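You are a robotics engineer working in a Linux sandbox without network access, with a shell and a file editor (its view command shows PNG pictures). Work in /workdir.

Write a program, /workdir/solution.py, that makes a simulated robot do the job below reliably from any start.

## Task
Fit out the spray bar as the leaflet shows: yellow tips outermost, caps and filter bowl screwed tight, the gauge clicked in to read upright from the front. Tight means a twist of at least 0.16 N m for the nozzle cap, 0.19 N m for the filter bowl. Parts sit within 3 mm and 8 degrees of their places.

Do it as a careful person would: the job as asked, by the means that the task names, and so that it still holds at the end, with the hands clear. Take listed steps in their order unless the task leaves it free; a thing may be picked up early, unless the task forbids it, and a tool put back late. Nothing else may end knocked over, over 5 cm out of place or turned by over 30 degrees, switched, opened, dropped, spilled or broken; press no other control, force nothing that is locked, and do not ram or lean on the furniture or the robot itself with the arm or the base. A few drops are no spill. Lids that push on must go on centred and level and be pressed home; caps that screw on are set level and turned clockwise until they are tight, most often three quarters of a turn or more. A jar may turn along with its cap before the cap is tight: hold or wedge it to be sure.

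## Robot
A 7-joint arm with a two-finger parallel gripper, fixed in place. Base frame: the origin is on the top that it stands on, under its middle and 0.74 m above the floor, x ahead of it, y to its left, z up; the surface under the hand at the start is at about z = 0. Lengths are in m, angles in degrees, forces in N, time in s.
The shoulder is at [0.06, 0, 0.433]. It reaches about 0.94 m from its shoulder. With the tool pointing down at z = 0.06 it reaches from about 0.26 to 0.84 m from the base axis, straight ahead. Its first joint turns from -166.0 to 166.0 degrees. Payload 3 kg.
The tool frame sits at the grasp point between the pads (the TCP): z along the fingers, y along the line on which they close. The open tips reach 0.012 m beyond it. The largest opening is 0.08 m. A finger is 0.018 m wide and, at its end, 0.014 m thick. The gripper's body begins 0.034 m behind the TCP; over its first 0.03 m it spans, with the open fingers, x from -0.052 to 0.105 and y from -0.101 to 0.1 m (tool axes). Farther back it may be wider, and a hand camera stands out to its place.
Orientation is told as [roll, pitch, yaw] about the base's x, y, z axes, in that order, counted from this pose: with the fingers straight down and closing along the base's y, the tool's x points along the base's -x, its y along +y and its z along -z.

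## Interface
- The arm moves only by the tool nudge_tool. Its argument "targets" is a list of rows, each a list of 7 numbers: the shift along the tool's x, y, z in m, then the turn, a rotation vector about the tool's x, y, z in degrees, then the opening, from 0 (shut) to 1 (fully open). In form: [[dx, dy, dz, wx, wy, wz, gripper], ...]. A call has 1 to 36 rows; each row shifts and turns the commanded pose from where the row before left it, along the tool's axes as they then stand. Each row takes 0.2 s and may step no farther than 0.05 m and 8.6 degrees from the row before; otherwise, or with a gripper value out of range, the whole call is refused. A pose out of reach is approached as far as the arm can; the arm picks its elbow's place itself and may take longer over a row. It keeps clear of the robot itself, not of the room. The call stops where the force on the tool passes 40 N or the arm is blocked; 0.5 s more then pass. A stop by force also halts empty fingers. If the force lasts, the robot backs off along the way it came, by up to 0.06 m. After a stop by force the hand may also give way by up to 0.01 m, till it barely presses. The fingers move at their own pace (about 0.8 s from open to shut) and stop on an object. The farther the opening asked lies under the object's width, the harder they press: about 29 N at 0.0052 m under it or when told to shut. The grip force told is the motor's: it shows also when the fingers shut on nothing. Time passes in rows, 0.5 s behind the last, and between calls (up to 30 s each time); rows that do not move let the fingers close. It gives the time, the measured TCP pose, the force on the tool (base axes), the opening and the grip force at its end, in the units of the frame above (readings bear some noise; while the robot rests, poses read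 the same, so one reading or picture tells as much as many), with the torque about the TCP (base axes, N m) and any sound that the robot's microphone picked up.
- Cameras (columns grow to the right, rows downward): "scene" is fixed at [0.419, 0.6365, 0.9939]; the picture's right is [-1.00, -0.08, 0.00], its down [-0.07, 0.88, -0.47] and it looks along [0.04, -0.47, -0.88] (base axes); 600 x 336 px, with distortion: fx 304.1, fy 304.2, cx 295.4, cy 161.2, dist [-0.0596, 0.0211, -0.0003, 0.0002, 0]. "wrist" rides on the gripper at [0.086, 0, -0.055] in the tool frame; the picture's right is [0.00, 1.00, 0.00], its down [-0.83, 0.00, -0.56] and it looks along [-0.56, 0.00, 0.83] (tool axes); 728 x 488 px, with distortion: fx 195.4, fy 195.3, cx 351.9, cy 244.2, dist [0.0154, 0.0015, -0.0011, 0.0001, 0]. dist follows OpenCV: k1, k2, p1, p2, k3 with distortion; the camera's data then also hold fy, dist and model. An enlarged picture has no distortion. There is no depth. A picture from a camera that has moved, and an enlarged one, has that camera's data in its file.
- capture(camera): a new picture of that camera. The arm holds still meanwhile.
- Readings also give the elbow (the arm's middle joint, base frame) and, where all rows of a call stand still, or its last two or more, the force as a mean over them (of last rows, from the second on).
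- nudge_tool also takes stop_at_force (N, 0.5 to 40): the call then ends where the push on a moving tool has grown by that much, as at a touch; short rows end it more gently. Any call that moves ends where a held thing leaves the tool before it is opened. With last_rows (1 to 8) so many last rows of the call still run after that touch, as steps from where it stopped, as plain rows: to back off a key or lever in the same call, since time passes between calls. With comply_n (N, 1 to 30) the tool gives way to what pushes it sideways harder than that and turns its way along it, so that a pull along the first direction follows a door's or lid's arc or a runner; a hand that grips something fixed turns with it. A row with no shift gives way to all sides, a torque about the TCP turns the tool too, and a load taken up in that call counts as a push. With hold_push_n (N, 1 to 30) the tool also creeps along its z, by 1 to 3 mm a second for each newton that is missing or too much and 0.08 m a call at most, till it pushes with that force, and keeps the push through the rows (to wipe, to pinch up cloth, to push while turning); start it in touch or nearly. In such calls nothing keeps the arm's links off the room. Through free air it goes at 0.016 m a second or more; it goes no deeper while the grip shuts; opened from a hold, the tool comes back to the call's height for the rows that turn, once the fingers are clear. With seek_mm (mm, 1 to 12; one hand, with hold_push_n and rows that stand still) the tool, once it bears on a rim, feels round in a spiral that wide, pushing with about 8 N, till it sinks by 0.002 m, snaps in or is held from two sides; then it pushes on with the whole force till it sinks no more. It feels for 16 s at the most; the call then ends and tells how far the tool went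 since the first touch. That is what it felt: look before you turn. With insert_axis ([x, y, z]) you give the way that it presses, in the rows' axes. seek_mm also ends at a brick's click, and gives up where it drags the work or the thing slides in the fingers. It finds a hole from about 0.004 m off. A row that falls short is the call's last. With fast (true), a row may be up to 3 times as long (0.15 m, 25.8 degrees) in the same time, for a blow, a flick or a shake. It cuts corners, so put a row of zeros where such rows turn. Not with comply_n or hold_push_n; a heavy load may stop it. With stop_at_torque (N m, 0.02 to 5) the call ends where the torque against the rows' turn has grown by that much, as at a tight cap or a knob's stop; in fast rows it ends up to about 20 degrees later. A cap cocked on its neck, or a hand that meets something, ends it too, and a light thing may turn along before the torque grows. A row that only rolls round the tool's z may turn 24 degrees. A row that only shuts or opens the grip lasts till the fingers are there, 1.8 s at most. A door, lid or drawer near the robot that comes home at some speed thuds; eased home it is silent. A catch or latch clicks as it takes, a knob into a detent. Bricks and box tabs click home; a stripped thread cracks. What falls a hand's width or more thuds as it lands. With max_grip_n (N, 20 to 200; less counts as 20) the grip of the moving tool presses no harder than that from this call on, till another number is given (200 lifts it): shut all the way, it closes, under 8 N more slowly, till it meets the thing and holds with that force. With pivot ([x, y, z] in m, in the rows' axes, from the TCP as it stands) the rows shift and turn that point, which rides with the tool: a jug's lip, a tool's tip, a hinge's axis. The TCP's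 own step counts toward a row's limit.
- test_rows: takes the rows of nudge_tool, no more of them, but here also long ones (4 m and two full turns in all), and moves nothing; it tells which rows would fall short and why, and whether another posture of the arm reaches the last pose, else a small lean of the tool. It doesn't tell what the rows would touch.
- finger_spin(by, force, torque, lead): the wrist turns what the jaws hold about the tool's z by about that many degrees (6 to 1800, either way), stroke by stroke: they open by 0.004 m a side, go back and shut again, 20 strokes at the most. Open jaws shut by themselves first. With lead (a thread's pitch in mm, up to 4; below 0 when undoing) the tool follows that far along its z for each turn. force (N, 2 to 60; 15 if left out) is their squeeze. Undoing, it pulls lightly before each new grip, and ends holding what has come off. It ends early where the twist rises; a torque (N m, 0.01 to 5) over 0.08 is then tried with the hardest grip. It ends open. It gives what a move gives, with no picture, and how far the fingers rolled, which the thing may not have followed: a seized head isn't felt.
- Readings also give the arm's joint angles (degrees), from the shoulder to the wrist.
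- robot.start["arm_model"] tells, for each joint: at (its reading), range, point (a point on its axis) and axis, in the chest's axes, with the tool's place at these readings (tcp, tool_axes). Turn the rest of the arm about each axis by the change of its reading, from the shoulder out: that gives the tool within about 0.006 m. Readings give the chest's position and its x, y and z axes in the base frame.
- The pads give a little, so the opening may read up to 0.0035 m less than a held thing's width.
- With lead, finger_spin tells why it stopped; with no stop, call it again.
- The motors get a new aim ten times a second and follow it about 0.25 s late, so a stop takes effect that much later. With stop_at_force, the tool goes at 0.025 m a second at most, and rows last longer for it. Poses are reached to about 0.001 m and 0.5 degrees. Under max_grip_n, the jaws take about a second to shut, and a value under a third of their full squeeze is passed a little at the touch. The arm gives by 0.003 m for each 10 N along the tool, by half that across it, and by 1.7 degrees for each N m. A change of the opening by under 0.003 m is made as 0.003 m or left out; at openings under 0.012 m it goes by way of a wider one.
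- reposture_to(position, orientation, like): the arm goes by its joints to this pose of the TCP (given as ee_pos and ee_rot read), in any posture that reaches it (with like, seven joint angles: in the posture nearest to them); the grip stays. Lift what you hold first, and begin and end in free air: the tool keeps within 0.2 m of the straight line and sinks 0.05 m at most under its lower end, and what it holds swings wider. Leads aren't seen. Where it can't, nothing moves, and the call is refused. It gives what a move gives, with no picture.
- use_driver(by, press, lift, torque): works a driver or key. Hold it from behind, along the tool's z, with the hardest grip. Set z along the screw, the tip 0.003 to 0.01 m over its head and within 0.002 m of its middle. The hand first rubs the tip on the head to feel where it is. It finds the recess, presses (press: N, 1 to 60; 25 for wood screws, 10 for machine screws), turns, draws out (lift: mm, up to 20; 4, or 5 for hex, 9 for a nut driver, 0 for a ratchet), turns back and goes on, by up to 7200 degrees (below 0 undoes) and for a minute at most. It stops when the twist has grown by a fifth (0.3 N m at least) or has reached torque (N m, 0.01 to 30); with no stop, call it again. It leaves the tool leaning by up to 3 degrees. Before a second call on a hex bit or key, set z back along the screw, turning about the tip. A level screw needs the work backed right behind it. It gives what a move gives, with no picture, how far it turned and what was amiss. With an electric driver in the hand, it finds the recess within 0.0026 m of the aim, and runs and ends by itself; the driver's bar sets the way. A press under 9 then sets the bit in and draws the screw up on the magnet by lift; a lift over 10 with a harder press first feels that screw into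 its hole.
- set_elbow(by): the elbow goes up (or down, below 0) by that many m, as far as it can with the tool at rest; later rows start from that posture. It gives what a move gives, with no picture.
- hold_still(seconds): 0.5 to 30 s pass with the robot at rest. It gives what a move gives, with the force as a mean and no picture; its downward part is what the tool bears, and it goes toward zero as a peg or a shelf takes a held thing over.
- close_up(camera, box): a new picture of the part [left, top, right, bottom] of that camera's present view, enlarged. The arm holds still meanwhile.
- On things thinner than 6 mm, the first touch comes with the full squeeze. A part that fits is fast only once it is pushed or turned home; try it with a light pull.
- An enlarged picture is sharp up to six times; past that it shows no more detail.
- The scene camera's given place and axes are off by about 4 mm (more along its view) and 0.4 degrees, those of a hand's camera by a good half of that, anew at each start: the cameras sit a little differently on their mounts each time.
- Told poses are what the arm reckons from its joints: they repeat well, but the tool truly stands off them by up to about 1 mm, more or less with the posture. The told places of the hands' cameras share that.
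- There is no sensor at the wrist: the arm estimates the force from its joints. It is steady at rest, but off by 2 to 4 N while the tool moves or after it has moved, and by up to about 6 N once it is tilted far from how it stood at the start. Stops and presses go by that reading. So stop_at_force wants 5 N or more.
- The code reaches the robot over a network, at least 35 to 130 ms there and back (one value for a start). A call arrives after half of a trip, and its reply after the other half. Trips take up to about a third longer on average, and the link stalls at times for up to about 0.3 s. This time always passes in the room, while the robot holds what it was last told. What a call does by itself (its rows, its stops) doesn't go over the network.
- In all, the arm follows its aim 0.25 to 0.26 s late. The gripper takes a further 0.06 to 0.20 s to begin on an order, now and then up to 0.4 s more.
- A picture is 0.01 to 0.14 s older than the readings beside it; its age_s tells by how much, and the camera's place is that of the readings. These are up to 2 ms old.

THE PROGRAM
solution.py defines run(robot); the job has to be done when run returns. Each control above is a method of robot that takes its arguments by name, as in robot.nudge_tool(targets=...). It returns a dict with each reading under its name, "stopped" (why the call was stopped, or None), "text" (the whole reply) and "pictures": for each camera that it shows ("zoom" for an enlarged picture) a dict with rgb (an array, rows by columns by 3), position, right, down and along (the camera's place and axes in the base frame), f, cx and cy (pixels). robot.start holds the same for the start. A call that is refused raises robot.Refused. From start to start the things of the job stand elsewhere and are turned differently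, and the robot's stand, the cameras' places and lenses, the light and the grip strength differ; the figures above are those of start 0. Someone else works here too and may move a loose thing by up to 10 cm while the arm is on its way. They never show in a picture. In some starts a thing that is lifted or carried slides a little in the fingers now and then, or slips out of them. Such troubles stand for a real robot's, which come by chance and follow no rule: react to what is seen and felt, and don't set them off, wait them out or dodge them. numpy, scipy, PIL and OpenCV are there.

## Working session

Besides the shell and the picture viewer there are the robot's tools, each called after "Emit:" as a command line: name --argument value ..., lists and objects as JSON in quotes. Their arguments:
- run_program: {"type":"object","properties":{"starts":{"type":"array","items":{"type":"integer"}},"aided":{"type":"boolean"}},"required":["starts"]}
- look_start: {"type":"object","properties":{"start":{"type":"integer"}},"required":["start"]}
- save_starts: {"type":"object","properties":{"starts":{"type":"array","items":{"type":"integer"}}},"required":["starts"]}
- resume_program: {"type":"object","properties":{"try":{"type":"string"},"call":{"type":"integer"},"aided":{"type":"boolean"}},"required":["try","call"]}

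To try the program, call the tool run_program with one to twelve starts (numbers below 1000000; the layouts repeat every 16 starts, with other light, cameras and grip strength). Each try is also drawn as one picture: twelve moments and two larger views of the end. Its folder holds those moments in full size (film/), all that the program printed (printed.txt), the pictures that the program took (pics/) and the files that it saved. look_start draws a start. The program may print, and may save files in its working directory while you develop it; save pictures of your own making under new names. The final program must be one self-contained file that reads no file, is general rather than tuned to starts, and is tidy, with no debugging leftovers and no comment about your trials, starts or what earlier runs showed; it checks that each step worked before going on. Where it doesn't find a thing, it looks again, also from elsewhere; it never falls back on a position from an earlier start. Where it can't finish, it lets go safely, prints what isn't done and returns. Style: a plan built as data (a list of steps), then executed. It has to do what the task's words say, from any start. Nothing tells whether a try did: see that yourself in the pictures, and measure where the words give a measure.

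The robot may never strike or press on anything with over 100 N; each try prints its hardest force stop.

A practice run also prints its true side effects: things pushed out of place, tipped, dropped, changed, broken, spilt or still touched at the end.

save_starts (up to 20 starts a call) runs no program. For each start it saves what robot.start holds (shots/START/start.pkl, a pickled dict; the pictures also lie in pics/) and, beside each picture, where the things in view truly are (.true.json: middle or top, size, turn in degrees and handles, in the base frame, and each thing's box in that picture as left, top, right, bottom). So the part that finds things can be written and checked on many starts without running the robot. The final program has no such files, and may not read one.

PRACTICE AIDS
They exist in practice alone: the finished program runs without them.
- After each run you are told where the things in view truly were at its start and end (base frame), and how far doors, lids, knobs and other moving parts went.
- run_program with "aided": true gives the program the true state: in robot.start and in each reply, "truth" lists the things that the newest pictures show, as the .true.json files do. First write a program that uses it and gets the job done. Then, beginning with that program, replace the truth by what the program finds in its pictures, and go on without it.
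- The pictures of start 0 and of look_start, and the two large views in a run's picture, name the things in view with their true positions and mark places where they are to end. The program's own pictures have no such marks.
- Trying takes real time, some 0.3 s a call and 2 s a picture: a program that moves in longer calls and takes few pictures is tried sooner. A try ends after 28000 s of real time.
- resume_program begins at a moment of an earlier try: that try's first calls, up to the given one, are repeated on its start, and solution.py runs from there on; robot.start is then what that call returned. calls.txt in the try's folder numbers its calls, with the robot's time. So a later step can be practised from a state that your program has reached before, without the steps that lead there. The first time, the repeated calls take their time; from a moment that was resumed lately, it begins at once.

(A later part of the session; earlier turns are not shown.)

View /workdir/v/a.png

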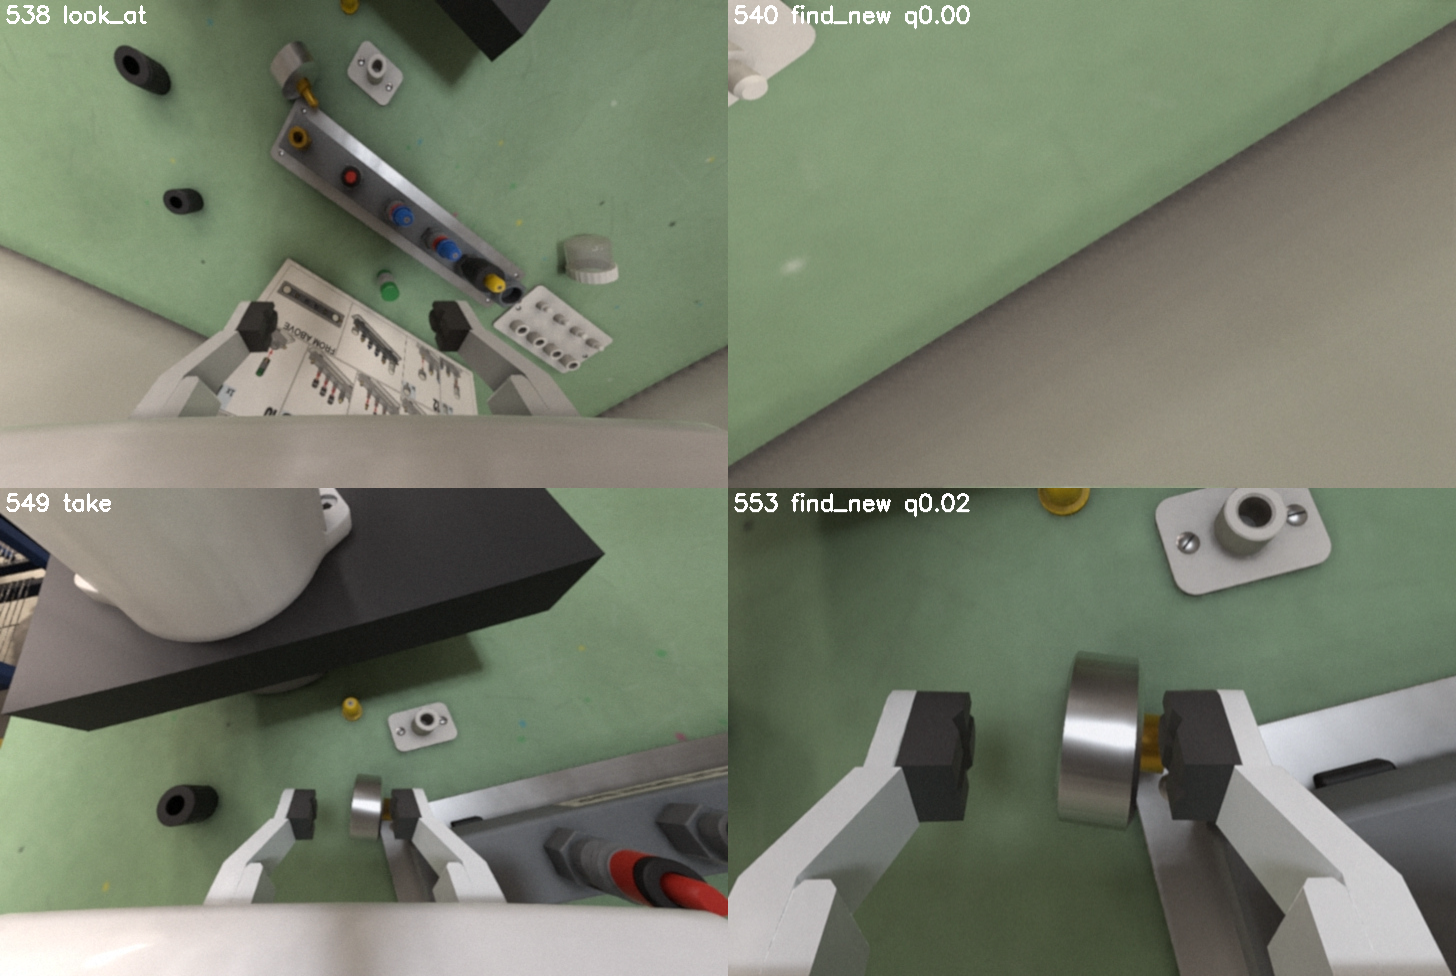

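```bash
cd /workdir && wc -l src/*.py && cat src/a_geometry.py src/b_vision.py
```

```text
  186 src/a_geometry.py
  370 src/b_vision.py
  340 src/c_bench.py
  178 src/d_arm.py
  280 src/e_plan.py
  475 src/f_work.py
 1829 total
"""Fits out the pretreat spray bar: finds the parts with the wrist camera and puts them on in the leaflet's order."""
from contextlib import contextmanager, suppress
from dataclasses import dataclass, replace

import cv2
import numpy as np
from scipy import ndimage
from scipy.sparse.csgraph import dijkstra
from scipy.spatial.transform import Rotation

MM = 1e-3
UP = np.array([0., 0., 1.])
TOOL_DOWN = np.diag([-1., 1., -1.])


class Trouble(Exception):
    """Something did not go as it should."""


# ---------------------------------------------------------------- geometry

def unit(vector):
    return vector / np.maximum(np.linalg.norm(vector, axis=-1, keepdims=True), 1e-12)


def turn(rotation_vector):
    """The matrix of a rotation vector given in degrees."""
    return Rotation.from_rotvec(rotation_vector, degrees=True).as_matrix()


def angle_between(a, b):
    return np.degrees(np.arccos(np.clip(unit(a) @ unit(b), -1, 1)))


def bearing(vector):
    return np.degrees(np.arctan2(vector[..., 1], vector[..., 0]))


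def level(heading):
    """The level unit vector of a heading."""
    return np.array([np.cos(np.radians(heading)), np.sin(np.radians(heading)), 0.])


def tool_axes(heading, lean=0.):
    """Tool axes with the camera facing the heading and the fingers leaning that way from straight down."""
    return turn(UP * heading) @ turn([0, -lean, 0]) @ TOOL_DOWN


def lattice(*ranges):
    """All combinations of the ranges, one to a row."""
    return np.stack(np.meshgrid(*ranges, indexing='ij'), -1).reshape(-1, len(ranges))


@dataclass
class Frame:
    """An origin and three axes (columns)."""
    origin: np.ndarray
    axes: np.ndarray

    @staticmethod
    def on_bench(x, y, heading):
        return Frame(np.array([x, y, 0.]), turn(UP * heading))

    def outer(self, points):
        return np.asarray(points) @ self.axes.T + self.origin

    def inner(self, points):
        return (np.asarray(points) - self.origin) @ self.axes

    def __matmul__(self, other):
        return Frame(self.outer(other.origin), self.axes @ other.axes)

    def inverse(self):
        return Frame(-self.origin @ self.axes, self.axes.T)

    def shifted(self, by):
        return Frame(self.origin + by, self.axes)


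BASE = Frame(np.zeros(3), np.eye(3))


@dataclass
class Pose:
    """Where a round part is: the middle of its foot, and its axis from the foot to the head."""
    foot: np.ndarray
    axis: np.ndarray

    def at(self, height):
        return self.foot + self.axis * height

    def outer(self, frame):
        return Pose(frame.outer(self.foot), frame.axes @ self.axis)

    def inner(self, frame):
        return Pose(frame.inner(self.foot), self.axis @ frame.axes)

    @property
    def is_lying(self):
        return abs(self.axis[2]) < 0.9


class Box:
    def __init__(self, frame, low, high):
        self.frame, self.low, self.high = frame, np.minimum(low, high), np.maximum(low, high)

    def distance(self, points):
        beyond = np.abs(self.frame.inner(points) - (self.low + self.high) / 2) - (self.high - self.low) / 2
        return np.linalg.norm(np.maximum(beyond, 0), axis=-1) + np.minimum(beyond.max(-1), 0)

    def hides(self, eye, points, margin=0.):
        """Which of the points lie behind the box, seen from the eye."""
        start = self.frame.inner(eye)
        way = self.frame.inner(points) - start + 1e-12
        a, b = (self.low - margin - start) / way, (self.high + margin - start) / way
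        near, far = np.minimum(a, b).max(-1), np.maximum(a, b).min(-1)
        return (near < far) & (near < 1) & (far > 0)

    def grown(self, by):
        return Box(self.frame, self.low - by, self.high + by)

    def skin(self, pitch):
        """Points all over the surface."""
        points = lattice(*(np.linspace(a, b, int(np.ceil((b - a) / pitch)) + 1) for a, b in zip(self.low, self.high)))
        return self.frame.outer(points[(np.isclose(points, self.low) | np.isclose(points, self.high)).any(1)])


class Cylinder:
    def __init__(self, pose, radius, height):
        self.pose, self.radius, self.height = pose, radius, height

    def distance(self, points):
        offset = points - self.pose.at(self.height / 2)
        along = offset @ self.pose.axis
        out = np.sqrt(np.maximum((offset * offset).sum(-1) - along ** 2, 0)) - self.radius
        over = np.abs(along) - self.height / 2
        return np.hypot(np.maximum(out, 0), np.maximum(over, 0)) + np.minimum(np.maximum(out, over), 0)

    def hides(self, eye, points, margin=0.):
        return self.distance(np.linspace(eye, points, 60)).min(0) < margin

    def skin(self, pitch):
        """Points all over the mantle."""
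        across = unit(np.cross(self.pose.axis, [0.48, 0.64, 0.6]))
        angle, height = lattice(np.linspace(0, 2 * np.pi, 16, endpoint=False),
                                np.linspace(0, self.height, int(self.height / pitch) + 2)).T[..., None]
        return self.pose.at(height) + self.radius * (across * np.cos(angle) + np.cross(self.pose.axis, across) * np.sin(angle))


def clearance(points, obstacles):
    """The distance from each point to the nearest obstacle."""
    nearest = np.ones(points.shape[:-1])
    for obstacle in obstacles:
        nearest = np.minimum(nearest, obstacle.distance(points))
    return nearest


# ---------------------------------------------------------------- the robot's own shape

PAD_MIDDLE, PAD_HALF = np.array([0., 0., 0.0034]), np.array([0.009, 0.04, 0.0086])
STAND = Box(BASE, (-0.22, -0.132, 0.062), (0.145, 0.222, 0.102))
ROBOT_BODY = [
    STAND,
    Box(BASE, (-0.10, -0.10, 0.10), (0.07, 0.10, 0.25)),
    Cylinder(Pose(np.array([0.06, 0., 0.10]), UP), 0.074, 0.40),
    Cylinder(Pose(np.array([0.06, 0., 0.10]), UP), 0.094, 0.13),  # the berth that the arm gives its own base
    Cylinder(Pose(np.array([-0.17, 0.17, 0.10]), UP), 0.05, 1.2),
]
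HAND_BODY = [
    Box(BASE, (-0.021, -0.101, -0.055), (0.021, 0.101, -0.034)),
    Box(BASE, (-0.027, -0.103, -0.075), (0.027, 0.103, -0.055)),
    Box(BASE, (-0.032, -0.104, -0.106), (0.032, 0.104, -0.075)),
    Box(BASE, (-0.052, -0.016, -0.086), (-0.025, 0.016, -0.045)),
    Box(BASE, (0.03, -0.006, -0.098), (0.08, 0.006, -0.066)),
    Box(Frame(np.array([0.086, 0., -0.055]), turn([0, -34, 0])), (-0.015, -0.015, -0.028), (0.015, 0.015, 0.)),
]


def finger_boxes(gap):
    """The two fingers in the tool frame: pad, shank and root."""
    return [Box(BASE, (-half, side * (gap / 2 + inside), top), (half, side * (gap / 2 + outside), bottom))
            for side in (-1, 1)
            for half, inside, outside, top, bottom in ((0.009, 0., 0.0145, -0.006, 0.012),
                                                       (0.010, 0.009, 0.022, -0.018, -0.006),
                                                       (0.011, 0.013, 0.027, -0.034, -0.018))]


# ---------------------------------------------------------------- pictures

# Mixes of log red, green and blue that make a colour stand out against the bench.
CHANNELS = {
    'red': (1., -1., 0.),
    'yellow': (0.7, 0.3, -1.),
    'blue': (-0.7, -0.3, 1.),
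    'green': (-0.8, 1., -0.2),
    'dark': (-1 / 3, -1 / 3, -1 / 3),
    'light': (1 / 3, 1 / 3, 1 / 3),
    'pale': (1.2, -1.8, 1.2),
}


class View:
    """A picture, the frame of its camera (right, down, along) and the boxes of the hand that are in its way."""

    def __init__(self, picture, camera, blockers=()):
        self.camera, self.blockers, self.channels = camera, list(blockers), {}
        self.focal = np.array([picture['f'], picture.get('fy', picture['f'])])
        self.centre = np.array([picture['cx'], picture['cy']])
        self.dist = np.array(picture.get('dist', np.zeros(5)), float)
        self.size = np.array(picture['rgb'].shape[1::-1])
        self.log = np.log(cv2.GaussianBlur(picture['rgb'].astype(np.float32), (0, 0), 0.7) + 8)

    def project(self, points):
        local = self.camera.inner(points)
        depth = np.maximum(local[..., 2], 1e-3)
        x, y = np.clip(local[..., 0] / depth, -5, 5), np.clip(local[..., 1] / depth, -5, 5)
        k1, k2, p1, p2, k3 = self.dist
        r2 = x * x + y * y
        gain = 1 + r2 * (k1 + r2 * (k2 + r2 * k3))
        bent = [x * gain + 2 * p1 * x * y + p2 * (r2 + 2 * x * x), y * gain + 2 * p2 * x * y + p1 * (r2 + 2 * y * y)]
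        return np.stack(bent, -1) * self.focal + self.centre

    def shows(self, points, margin=0.001):
        pixels = self.project(points)
        shown = ((pixels > 3) & (pixels < self.size - 4)).all(-1) & (self.camera.inner(points)[..., 2] > 0.01)
        for box in self.blockers:
            shown &= ~box.hides(self.camera.origin, points, margin)
        return shown

    def pixels_per_metre(self, point):
        return self.focal[0] / self.camera.inner(point)[2]

    def channel(self, name):
        if name not in self.channels:
            self.channels[name] = self.log @ np.float32(CHANNELS[name])
        return self.channels[name]

    def point_at(self, pixel, height):
        """The point of that height which a pixel shows."""
        lens = np.array([[self.focal[0], 0, self.centre[0]], [0, self.focal[1], self.centre[1]], [0, 0, 1]])
        way = self.camera.axes @ np.r_[cv2.undistortPoints(np.array([[pixel]], float), lens, self.dist).ravel(), 1]
        return self.camera.origin + way * (height - self.camera.origin[2]) / min(way[2], -0.05)

    def cover(self, solids, above=-0.005):
        """The pixels that the solids cover, as far as they stand above a height."""
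        mask = np.zeros(self.size[::-1], np.uint8)
        for solid in solids:
            points = solid.skin(0.02)
            points = points[(self.camera.inner(points)[:, 2] > 0.015) & (points[:, 2] > above)]
            if len(points) > 2:
                cv2.fillConvexPoly(mask, cv2.convexHull(np.round(self.project(points)).astype(np.int32)), 1)
        return mask > 0


def sample(image, pixels):
    return ndimage.map_coordinates(image, [pixels[..., 1], pixels[..., 0]], order=1, mode='nearest')


def find_edges(view, image, points, tangents, outward, reach):
    """For points of a contour: the steepest outward fall of the image nearby, as pixels, normals and strengths."""
    pixels = view.project(points)
    normals = unit(view.project(points + 1e-5 * tangents) - pixels)[:, ::-1] * (1, -1)
    normals *= np.sign(((view.project(points + 1e-5 * outward) - pixels) * normals).sum(1))[:, None]
    steps = np.arange(-reach - 1.5, reach + 1.6, 0.5)
    profile = sample(image, pixels[:, None] + steps[:, None] * normals[:, None])
    fall = profile[:, :-4] + profile[:, 1:-3] - profile[:, 3:-1] - profile[:, 4:]
    steps = steps[2:-2]
    best = (fall * (1 - 0.3 * (steps / reach) ** 2))[:, 1:-1].argmax(1) + 1
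    before, peak, after = (fall[np.arange(len(best)), best + k] for k in (-1, 0, 1))
    offset = steps[best] + 0.5 * np.clip(0.5 * (before - after) / np.minimum(before - 2 * peak + after, -1e-6), -1, 1)
    return pixels + offset[:, None] * normals, normals, peak / 2


def solve(residuals, count):
    """One Gauss-Newton step from zero."""
    now = residuals(np.zeros(count))
    slopes = np.stack([(residuals(step) - now) / 1e-3 for step in np.eye(count) * 1e-3], 1)
    return -np.linalg.lstsq(slopes, now, rcond=None)[0]


class Shape:
    """A solid of revolution. Its outline is a list of (radius, height, coloured) in mm, where coloured
    tells whether the stretch that ends there stands out in the channel. Where the flanks mirror
    their surroundings, the rims alone make the contour."""

    def __init__(self, channel, outline, contrast=0.12, flanks=True):
        table = np.array(outline, float)
        self.channel, self.contrast, self.flanks = channel, contrast, flanks
        self.r, self.z, self.coloured = table[:, 0] * MM, table[:, 1] * MM, table[1:, 2] > 0
        self.radius, self.height = self.r.max(), self.z.max()

    def lowest_point(self, pose):
        return pose.foot[2] + (self.z * pose.axis[2] - self.r * np.hypot(*pose.axis[:2])).min()

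    def looks_coloured(self, eye, points):
        """Whether the rays from the eye through the points first meet a coloured stretch (all in own axes)."""
        way = points - eye
        nearest, coloured = np.full(len(points), np.inf), np.zeros(len(points), bool)
        with np.errstate(all='ignore'):
            for r0, z0, r1, z1, flag in zip(self.r, self.z, self.r[1:], self.z[1:], self.coloured):
                if z0 == z1:
                    t = (z0 - eye[2]) / way[:, 2]
                    r = np.linalg.norm(eye[:2] + t[:, None] * way[:, :2], axis=1)
                    hits = [(t, (r - r0) * (r - r1) <= 0)]
                else:
                    slope = (r1 - r0) / (z1 - z0)
                    start, gain = r0 + slope * (eye[2] - z0), slope * way[:, 2]
                    a = (way[:, :2] ** 2).sum(1) - gain ** 2
                    b = way[:, :2] @ eye[:2] - start * gain
                    root = np.sqrt(b * b - a * (eye[:2] @ eye[:2] - start ** 2))
                    hits = [(t, (eye[2] + t * way[:, 2] - z0) * (eye[2] + t * way[:, 2] - z1) <= 0)
                            for t in ((-b - root) / a, (-b + root) / a)]
                for t, valid in hits:
                    first = valid & (t > 0) & (t < nearest)
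                    nearest[first], coloured[first] = t[first], flag
        return coloured

    def contour(self, pose, view):
        """The visible border of the coloured area: points, tangents and outward directions."""
        across = unit(np.cross(pose.axis, view.camera.origin - pose.foot + 1e-7))
        frame = Frame(pose.foot, np.stack([np.cross(across, pose.axis), across, pose.axis], 1))
        eye = frame.inner(view.camera.origin)
        pitch = (self.radius + self.height) / 50
        points, tangents = [], []
        for r, z in zip(self.r, self.z):
            angles = np.linspace(0, 2 * np.pi, int(2 * np.pi * r / pitch), endpoint=False)
            points.append(np.stack([r * np.cos(angles), r * np.sin(angles), z + 0 * angles], 1))
            tangents.append(np.stack([-np.sin(angles), np.cos(angles), 0 * angles], 1))
        for r0, z0, r1, z1 in zip(self.r, self.z, self.r[1:], self.z[1:]):
            cosine = 2 if z0 == z1 else (r0 + (r1 - r0) / (z1 - z0) * (eye[2] - z0)) / max(eye[0], 1e-9)
            if self.flanks and abs(cosine) < 1:
                shares = np.arange(0.5, abs(z1 - z0) / pitch)[:, None] * pitch / abs(z1 - z0)
                for side in (-1, 1):
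                    radial = np.array([cosine, side * np.sqrt(1 - cosine ** 2), 0])
                    a, b = radial * r0 + UP * z0, radial * r1 + UP * z1
                    points.append(a + (b - a) * shares)
                    tangents.append(unit(b - a) + 0 * shares)
        points, tangents = np.vstack(points), np.vstack(tangents)
        aside = unit(np.cross(tangents, points - eye))
        left, right = (self.looks_coloured(eye, points + side * 3e-5 * aside) for side in (-1, 1))
        keep = (left != right) & view.shows(frame.outer(points))
        outward = np.where(left[:, None], aside, -aside)
        return frame.outer(points[keep]), tangents[keep] @ frame.axes.T, outward[keep] @ frame.axes.T

    def search(self, pose, view, span, plane=np.eye(3)[:2]):
        """The best of a grid of shifts of the pose in a plane, and how well its contour lies on edges."""
        points, _, outward = (array[::2] for array in self.contour(pose, view))
        if len(points) < 8:
            return pose, 0.
        image, score = view.channel(self.channel), 0.
        while span > 0.0003:
            pitch = span / 6
            shifts = lattice(*[np.arange(-6, 7) * pitch] * 2) @ plane
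            aside = outward * max(0.8 * pitch, 1.2 / view.pixels_per_metre(pose.foot))
            inside, outside = (sample(image, view.project(points + shifts[:, None] + side * aside)) for side in (-1, 1))
            scores = np.clip((inside - outside) / (3 * self.contrast), -1, 1).mean(1)
            score, shift = scores.max(), shifts[scores.argmax()]
            pose, points, span = Pose(pose.foot + shift, pose.axis), points + shift, span / 4
        return pose, score

    def likeness(self, pose, view):
        """The share of the contour that has the colour inside it and not outside."""
        points, _, outward = self.contour(pose, view)
        if len(points) < 12:
            return 0.
        image, aside = view.channel(self.channel), outward * max(0.8 * MM, 1.5 / view.pixels_per_metre(pose.foot))
        inside, outside = (sample(image, view.project(points + side * aside)) for side in (-1, 1))
        return float(np.mean(inside - outside > 1.5 * self.contrast))

    def sight(self, pose, view, reach):
        """Points of the contour, each with the pixel where its edge shows, the edge's normal and its strength."""
        points, tangents, outward = self.contour(pose, view)
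        return points, *find_edges(view, view.channel(self.channel), points, tangents, outward, reach)

    def fit(self, pose, view, shift_doubt, turn_doubt=(0, 0, 0), axes=np.eye(3), expected=None, hinge=None):
        """Fits the contour to the edges of a view. The doubts (m and degrees, in the given axes) tell how far
        it may stray from the expected pose, turning about the height of the hinge. Gives the pose and
        the share of the contour that lies on edges."""
        expected, hinge = expected or pose, hinge or self.height / 2
        doubts = np.r_[shift_doubt, np.radians(turn_doubt), 0.4] + 1e-9
        swell, quality = 0., 0.
        for reach in (9, 6, 4, 3, 2.5, 2.5):
            points, edges, normals, strength = self.sight(pose, view, reach)
            if len(points) < 12:
                return pose, 0.
            hub, pixels = pose.at(hinge), view.project(points)
            strayed = np.r_[(hub - expected.at(hinge)) @ axes, np.cross(expected.axis, pose.axis) @ axes, swell]
            error = ((edges - pixels) * normals).sum(1) - swell
            moves = [axis + 0 * points for axis in axes.T] + [np.cross(axis, points - hub) for axis in axes.T]
            slopes = np.stack([((view.project(points + 1e-6 * move) - pixels) * normals).sum(1) / 1e-6
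                               for move in moves] + [np.ones(len(points))], 1)
            sharp = np.clip(strength / self.contrast - 0.5, 0, 1)
            weight = np.sqrt(sharp / (1 + (3 * error / reach) ** 2) * 50 / len(points))
            step = doubts * np.linalg.lstsq(np.vstack([np.eye(7), slopes * doubts * weight[:, None]]),
                                            np.r_[-strayed / doubts, error * weight], rcond=None)[0]
            axis = turn(np.degrees(axes @ step[3:6])) @ pose.axis
            pose = Pose(hub + axes @ step[:3] - axis * hinge, axis)
            swell, quality = swell + step[6], float(np.mean((np.abs(error) < 1.8) & (strength > self.contrast)))
        return pose, quality

    def locate(self, pose, view, span, turn_doubt=(0, 0, 0), height_doubt=0.0015):
        """The pose within a span of the given one that fits a view, and the likeness there."""
        pose, _ = self.fit(self.search(pose, view, span)[0], view, (0.003, 0.003, height_doubt), turn_doubt)
        return pose, self.likeness(pose, view)

    def follow(self, expected, view, play):
        """The pose of a part in the fingers, which may have slid down between them or turned about the pads."""
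        pads, axes = view.tool.outer(PAD_MIDDLE), tool_axes(bearing(view.tool.axes[:, 1]) - 90)
        hinge = (pads - expected.foot) @ expected.axis
        pose, quality = self.fit(expected, view, (0.0002, 0.0004, 0.0002), (0.3, 0.5, 0.3), axes)
        if self.likeness(pose, view) > 0.6 and np.linalg.norm((pose.foot - expected.foot) @ axes[:, ::2]) < play:
            return expected
        plane, doubts = axes.T[::2] * [[0.25], [1]], (0.0006, 0.0004, 0.003)
        starts = [self.search(Pose(pads + rotation @ (expected.foot - pads), rotation @ expected.axis), view, 0.01, plane)
                  for rotation in turn(np.arange(-40, 41, 5)[:, None] * axes[:, 1])]
        slid = self.fit(starts[len(starts) // 2][0], view, doubts, (0.3, 0.3, 0.3), axes, expected, hinge)
        turned = self.fit(max(starts, key=lambda start: start[1])[0], view, doubts, (0.3, 6, 0.3), axes, expected, hinge)
        return (pose, slid[0], turned[0])[np.argmax([quality - 0.05, slid[1], turned[1] - 0.15])]


def disc(radius):
    return Shape('dark', [(0, 0, 0), (radius, 0, 1)])


class Dial(Shape):
    """The gauge. Its case is a mirror, so it is known by its white face with the hub, the needle and the ticks."""
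    FACE, HUB = Shape('light', [(0, 0, 0), (23.5, 0, 1)], 0.1), disc(2.25)
    TICK_ANGLES, TICK_RADII = -13. * np.arange(21), np.where(np.arange(21) % 5, 20., 19.35) * MM

    def on_face(self, pose, radii, angles):
        across = unit(np.cross(pose.axis, [0.48, 0.64, 0.6]))
        angles = np.radians(angles)[..., None]
        directions = across * np.cos(angles) + np.cross(pose.axis, across) * np.sin(angles)
        return pose.at(self.height) + np.asarray(radii)[..., None] * directions

    def ticks(self, pose, view):
        """The angle of the scale's zero, and where each tick shows and how clearly."""
        spokes = self.on_face(pose, np.linspace(0.006, 0.015, 12), np.arange(360.)[:, None])
        zero = ndimage.gaussian_filter1d(sample(view.channel('red'), view.project(spokes)).mean(1), 3, mode='wrap').argmax()
        radii, sides = np.arange(17, 23.1, 0.15)[:, None] * MM, np.linspace(-6, 6, 33)
        dark = sample(view.channel('dark'), view.project(self.on_face(pose, radii, zero + self.TICK_ANGLES[:, None, None] + sides)))
        dark -= np.median(dark, 2, keepdims=True)
        strength = dark.max((1, 2))
        weight = np.maximum(dark - 0.4 * strength[:, None, None], 1e-9)
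        radius, side = ((weight * value).sum((1, 2)) / weight.sum((1, 2)) for value in (radii, sides))
        points = self.on_face(pose, radius, zero + self.TICK_ANGLES + side)
        return zero + np.median(side), points, strength * ((weight > 1e-6).mean((1, 2)) < 0.2)

    def needle(self, pose, view):
        return self.on_face(pose, 1., self.ticks(pose, view)[0]) - pose.at(self.height)

    def sight(self, pose, view, reach):
        zero, found, strength = self.ticks(pose, view)
        points = self.on_face(pose, self.TICK_RADII, zero + self.TICK_ANGLES)
        shown = np.repeat(np.flatnonzero(view.shows(points)), 4)
        normals = np.resize([[1., 0.], [0., 1.], [-1., 0.], [0., -1.]], (len(shown), 2))
        return points[shown], view.project(found[shown]), normals, strength[shown]

    def legibility(self, pose, view):
        """The share of the ticks that show where they should."""
        points, pixels, _, strength = self.sight(pose, view, 0)
        near = np.linalg.norm(view.project(points) - pixels, axis=1) < 0.8 * MM * view.pixels_per_metre(pose.foot)
        return float(np.mean(near & (strength > self.contrast))) if len(points) > 24 else 0.

    def likeness(self, pose, view):
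        return max(self.legibility(pose, view), self.FACE.likeness(Pose(pose.at(self.height), pose.axis), view))

    def search(self, pose, view, span, plane=np.eye(3)[:2]):
        face, score = self.FACE.search(Pose(pose.at(self.height), pose.axis), view, span, plane)
        hub, _ = self.HUB.search(face, view, 0.004, plane)
        by_face, by_hub = (Pose(top.at(-self.height), pose.axis) for top in (face, hub))
        legibility = self.legibility(by_hub, view)
        return by_hub if legibility > 0.3 else by_face, (score + legibility) / 2

    def fit(self, pose, view, *doubts):
        fitted, quality = super().fit(pose, view, *doubts)
        return fitted if quality > 0.4 else pose, quality


def pad_edges():
    """Edges of the black pads of the open hand, in the tool frame: points, tangents and outward directions."""
    shares = np.linspace(0, 1, 14)[:, None]
    rows = []
    for side in (-1, 1):
        for a, b, outward in (((-9, 41, -5.35), (-9, 46, -5.35), (0, 0, -1)),
                              ((9, 42.5, 9.4), (9, 47.5, 9.4), (0, 0, 1)),
                              ((9, 49.3, -4), (9, 49.3, 7), (0, 1, 0))):
            a, b, outward = (np.array(vector) * (1, side, 1) for vector in (a, b, outward))
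            rows.append(np.stack([(a + (b - a) * shares) * MM, unit(b - a) + 0 * shares, outward + 0 * shares]))
    return np.concatenate(rows, 1)


def fit_mount(pictures, told):
    """The camera's true frame in the tool frame, from pictures of the open fingers, and the share of edges found."""
    points, tangents, outward = pad_edges()
    views = [View(picture, told) for picture in pictures]
    images = [view.channel('dark') for view in views]
    doubts = np.array([2 * MM] * 3 + [0.15] * 3)

    def place(change):
        for view in views:
            view.camera = Frame(told.origin + change[:3] * doubts[:3], turn(change[3:] * doubts[3:]) @ told.axes)

    def contrast(change):
        place(change)
        return sum(np.clip(sample(image, view.project(points - outward * 0.6 * MM))
                           - sample(image, view.project(points + outward * 0.6 * MM)), -0.5, 0.5).sum()
                   for view, image in zip(views, images))

    shifts = lattice(np.arange(-3.6, 3.7, 0.4), np.arange(-3.6, 3.7, 0.4), np.arange(-7, 7.1, 1)) @ told.axes.T
    change = max((np.r_[shift, 0, 0, 0] for shift in shifts), key=contrast)
    for reach in (6, 4, 3, 2.5, 2.5):
        place(change)
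        found = [find_edges(view, image, points, tangents, outward, reach) for view, image in zip(views, images)]

        def errors(step):
            place(change + step)
            return np.concatenate([((view.project(points) - edges) * normals).sum(1)
                                   for view, (edges, normals, _) in zip(views, found)])

        sharp = np.concatenate([strength for _, _, strength in found]) > 0.15
        weight = sharp * np.sqrt(1 / (1 + (4 * errors(0) / reach) ** 2) / len(views))
        change = change + solve(lambda step: np.r_[errors(step) * weight, change + step], 6)
    quality = np.mean(sharp & (np.abs(errors(0)) < 1))
    return views[0].camera, quality


def tint_of(view):
    """Red against green and green against blue, which shadows leave alone."""
    return view.log[..., :2] - view.log[..., 1:]


def bench_tint(views):
    """The tint of the bench's green top: the commonest one among the greenish pixels."""
    tints = np.vstack([tint_of(view)[::4, ::4].reshape(-1, 2) for view in views])
    greenness = tints[:, 1] - tints[:, 0]
    return np.median(tints[greenness > np.percentile(greenness, 90) - 0.1], 0)


def sort_pixels(view, bench):
    """Masks of the colours that matter, given the bench's tint."""
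    tint, light = tint_of(view) - np.float32(bench), view.channel('light')
    masks = {'bench': np.linalg.norm(tint, axis=-1) < 0.14}
    for name, direction, strength in (('red', -9, 0.65), ('yellow', 63, 0.45), ('green', 147, 0.33), ('blue', -125, 0.45),
                                      ('neutral', -45, 0.13)):
        along, across = tint @ level(direction)[:2], tint @ level(direction + 90)[:2]
        masks[name] = (along > strength) & (np.abs(across) < 0.5 * along + 0.05)
    small = [cv2.resize(np.float32(image), None, fx=0.125, fy=0.125, interpolation=cv2.INTER_AREA)
             for image in (masks['bench'] * light, masks['bench'])]
    lit, share = (cv2.GaussianBlur(image, (0, 0), 3) + 1e-3 * image.mean() + 1e-9 for image in small)
    light = light - cv2.resize(lit / share, light.shape[::-1])
    masks['black'] = (light < -0.45) & (np.linalg.norm(tint, axis=-1) < 0.45) & ((light < -0.9) | ~masks['bench'])
    masks['pale'] = masks['neutral'] & ~masks['red'] & (light > -0.1)
    masks['grey'] = masks['neutral'] & (light < 0)
    masks['other'] = ~masks['bench']
    return masks
```

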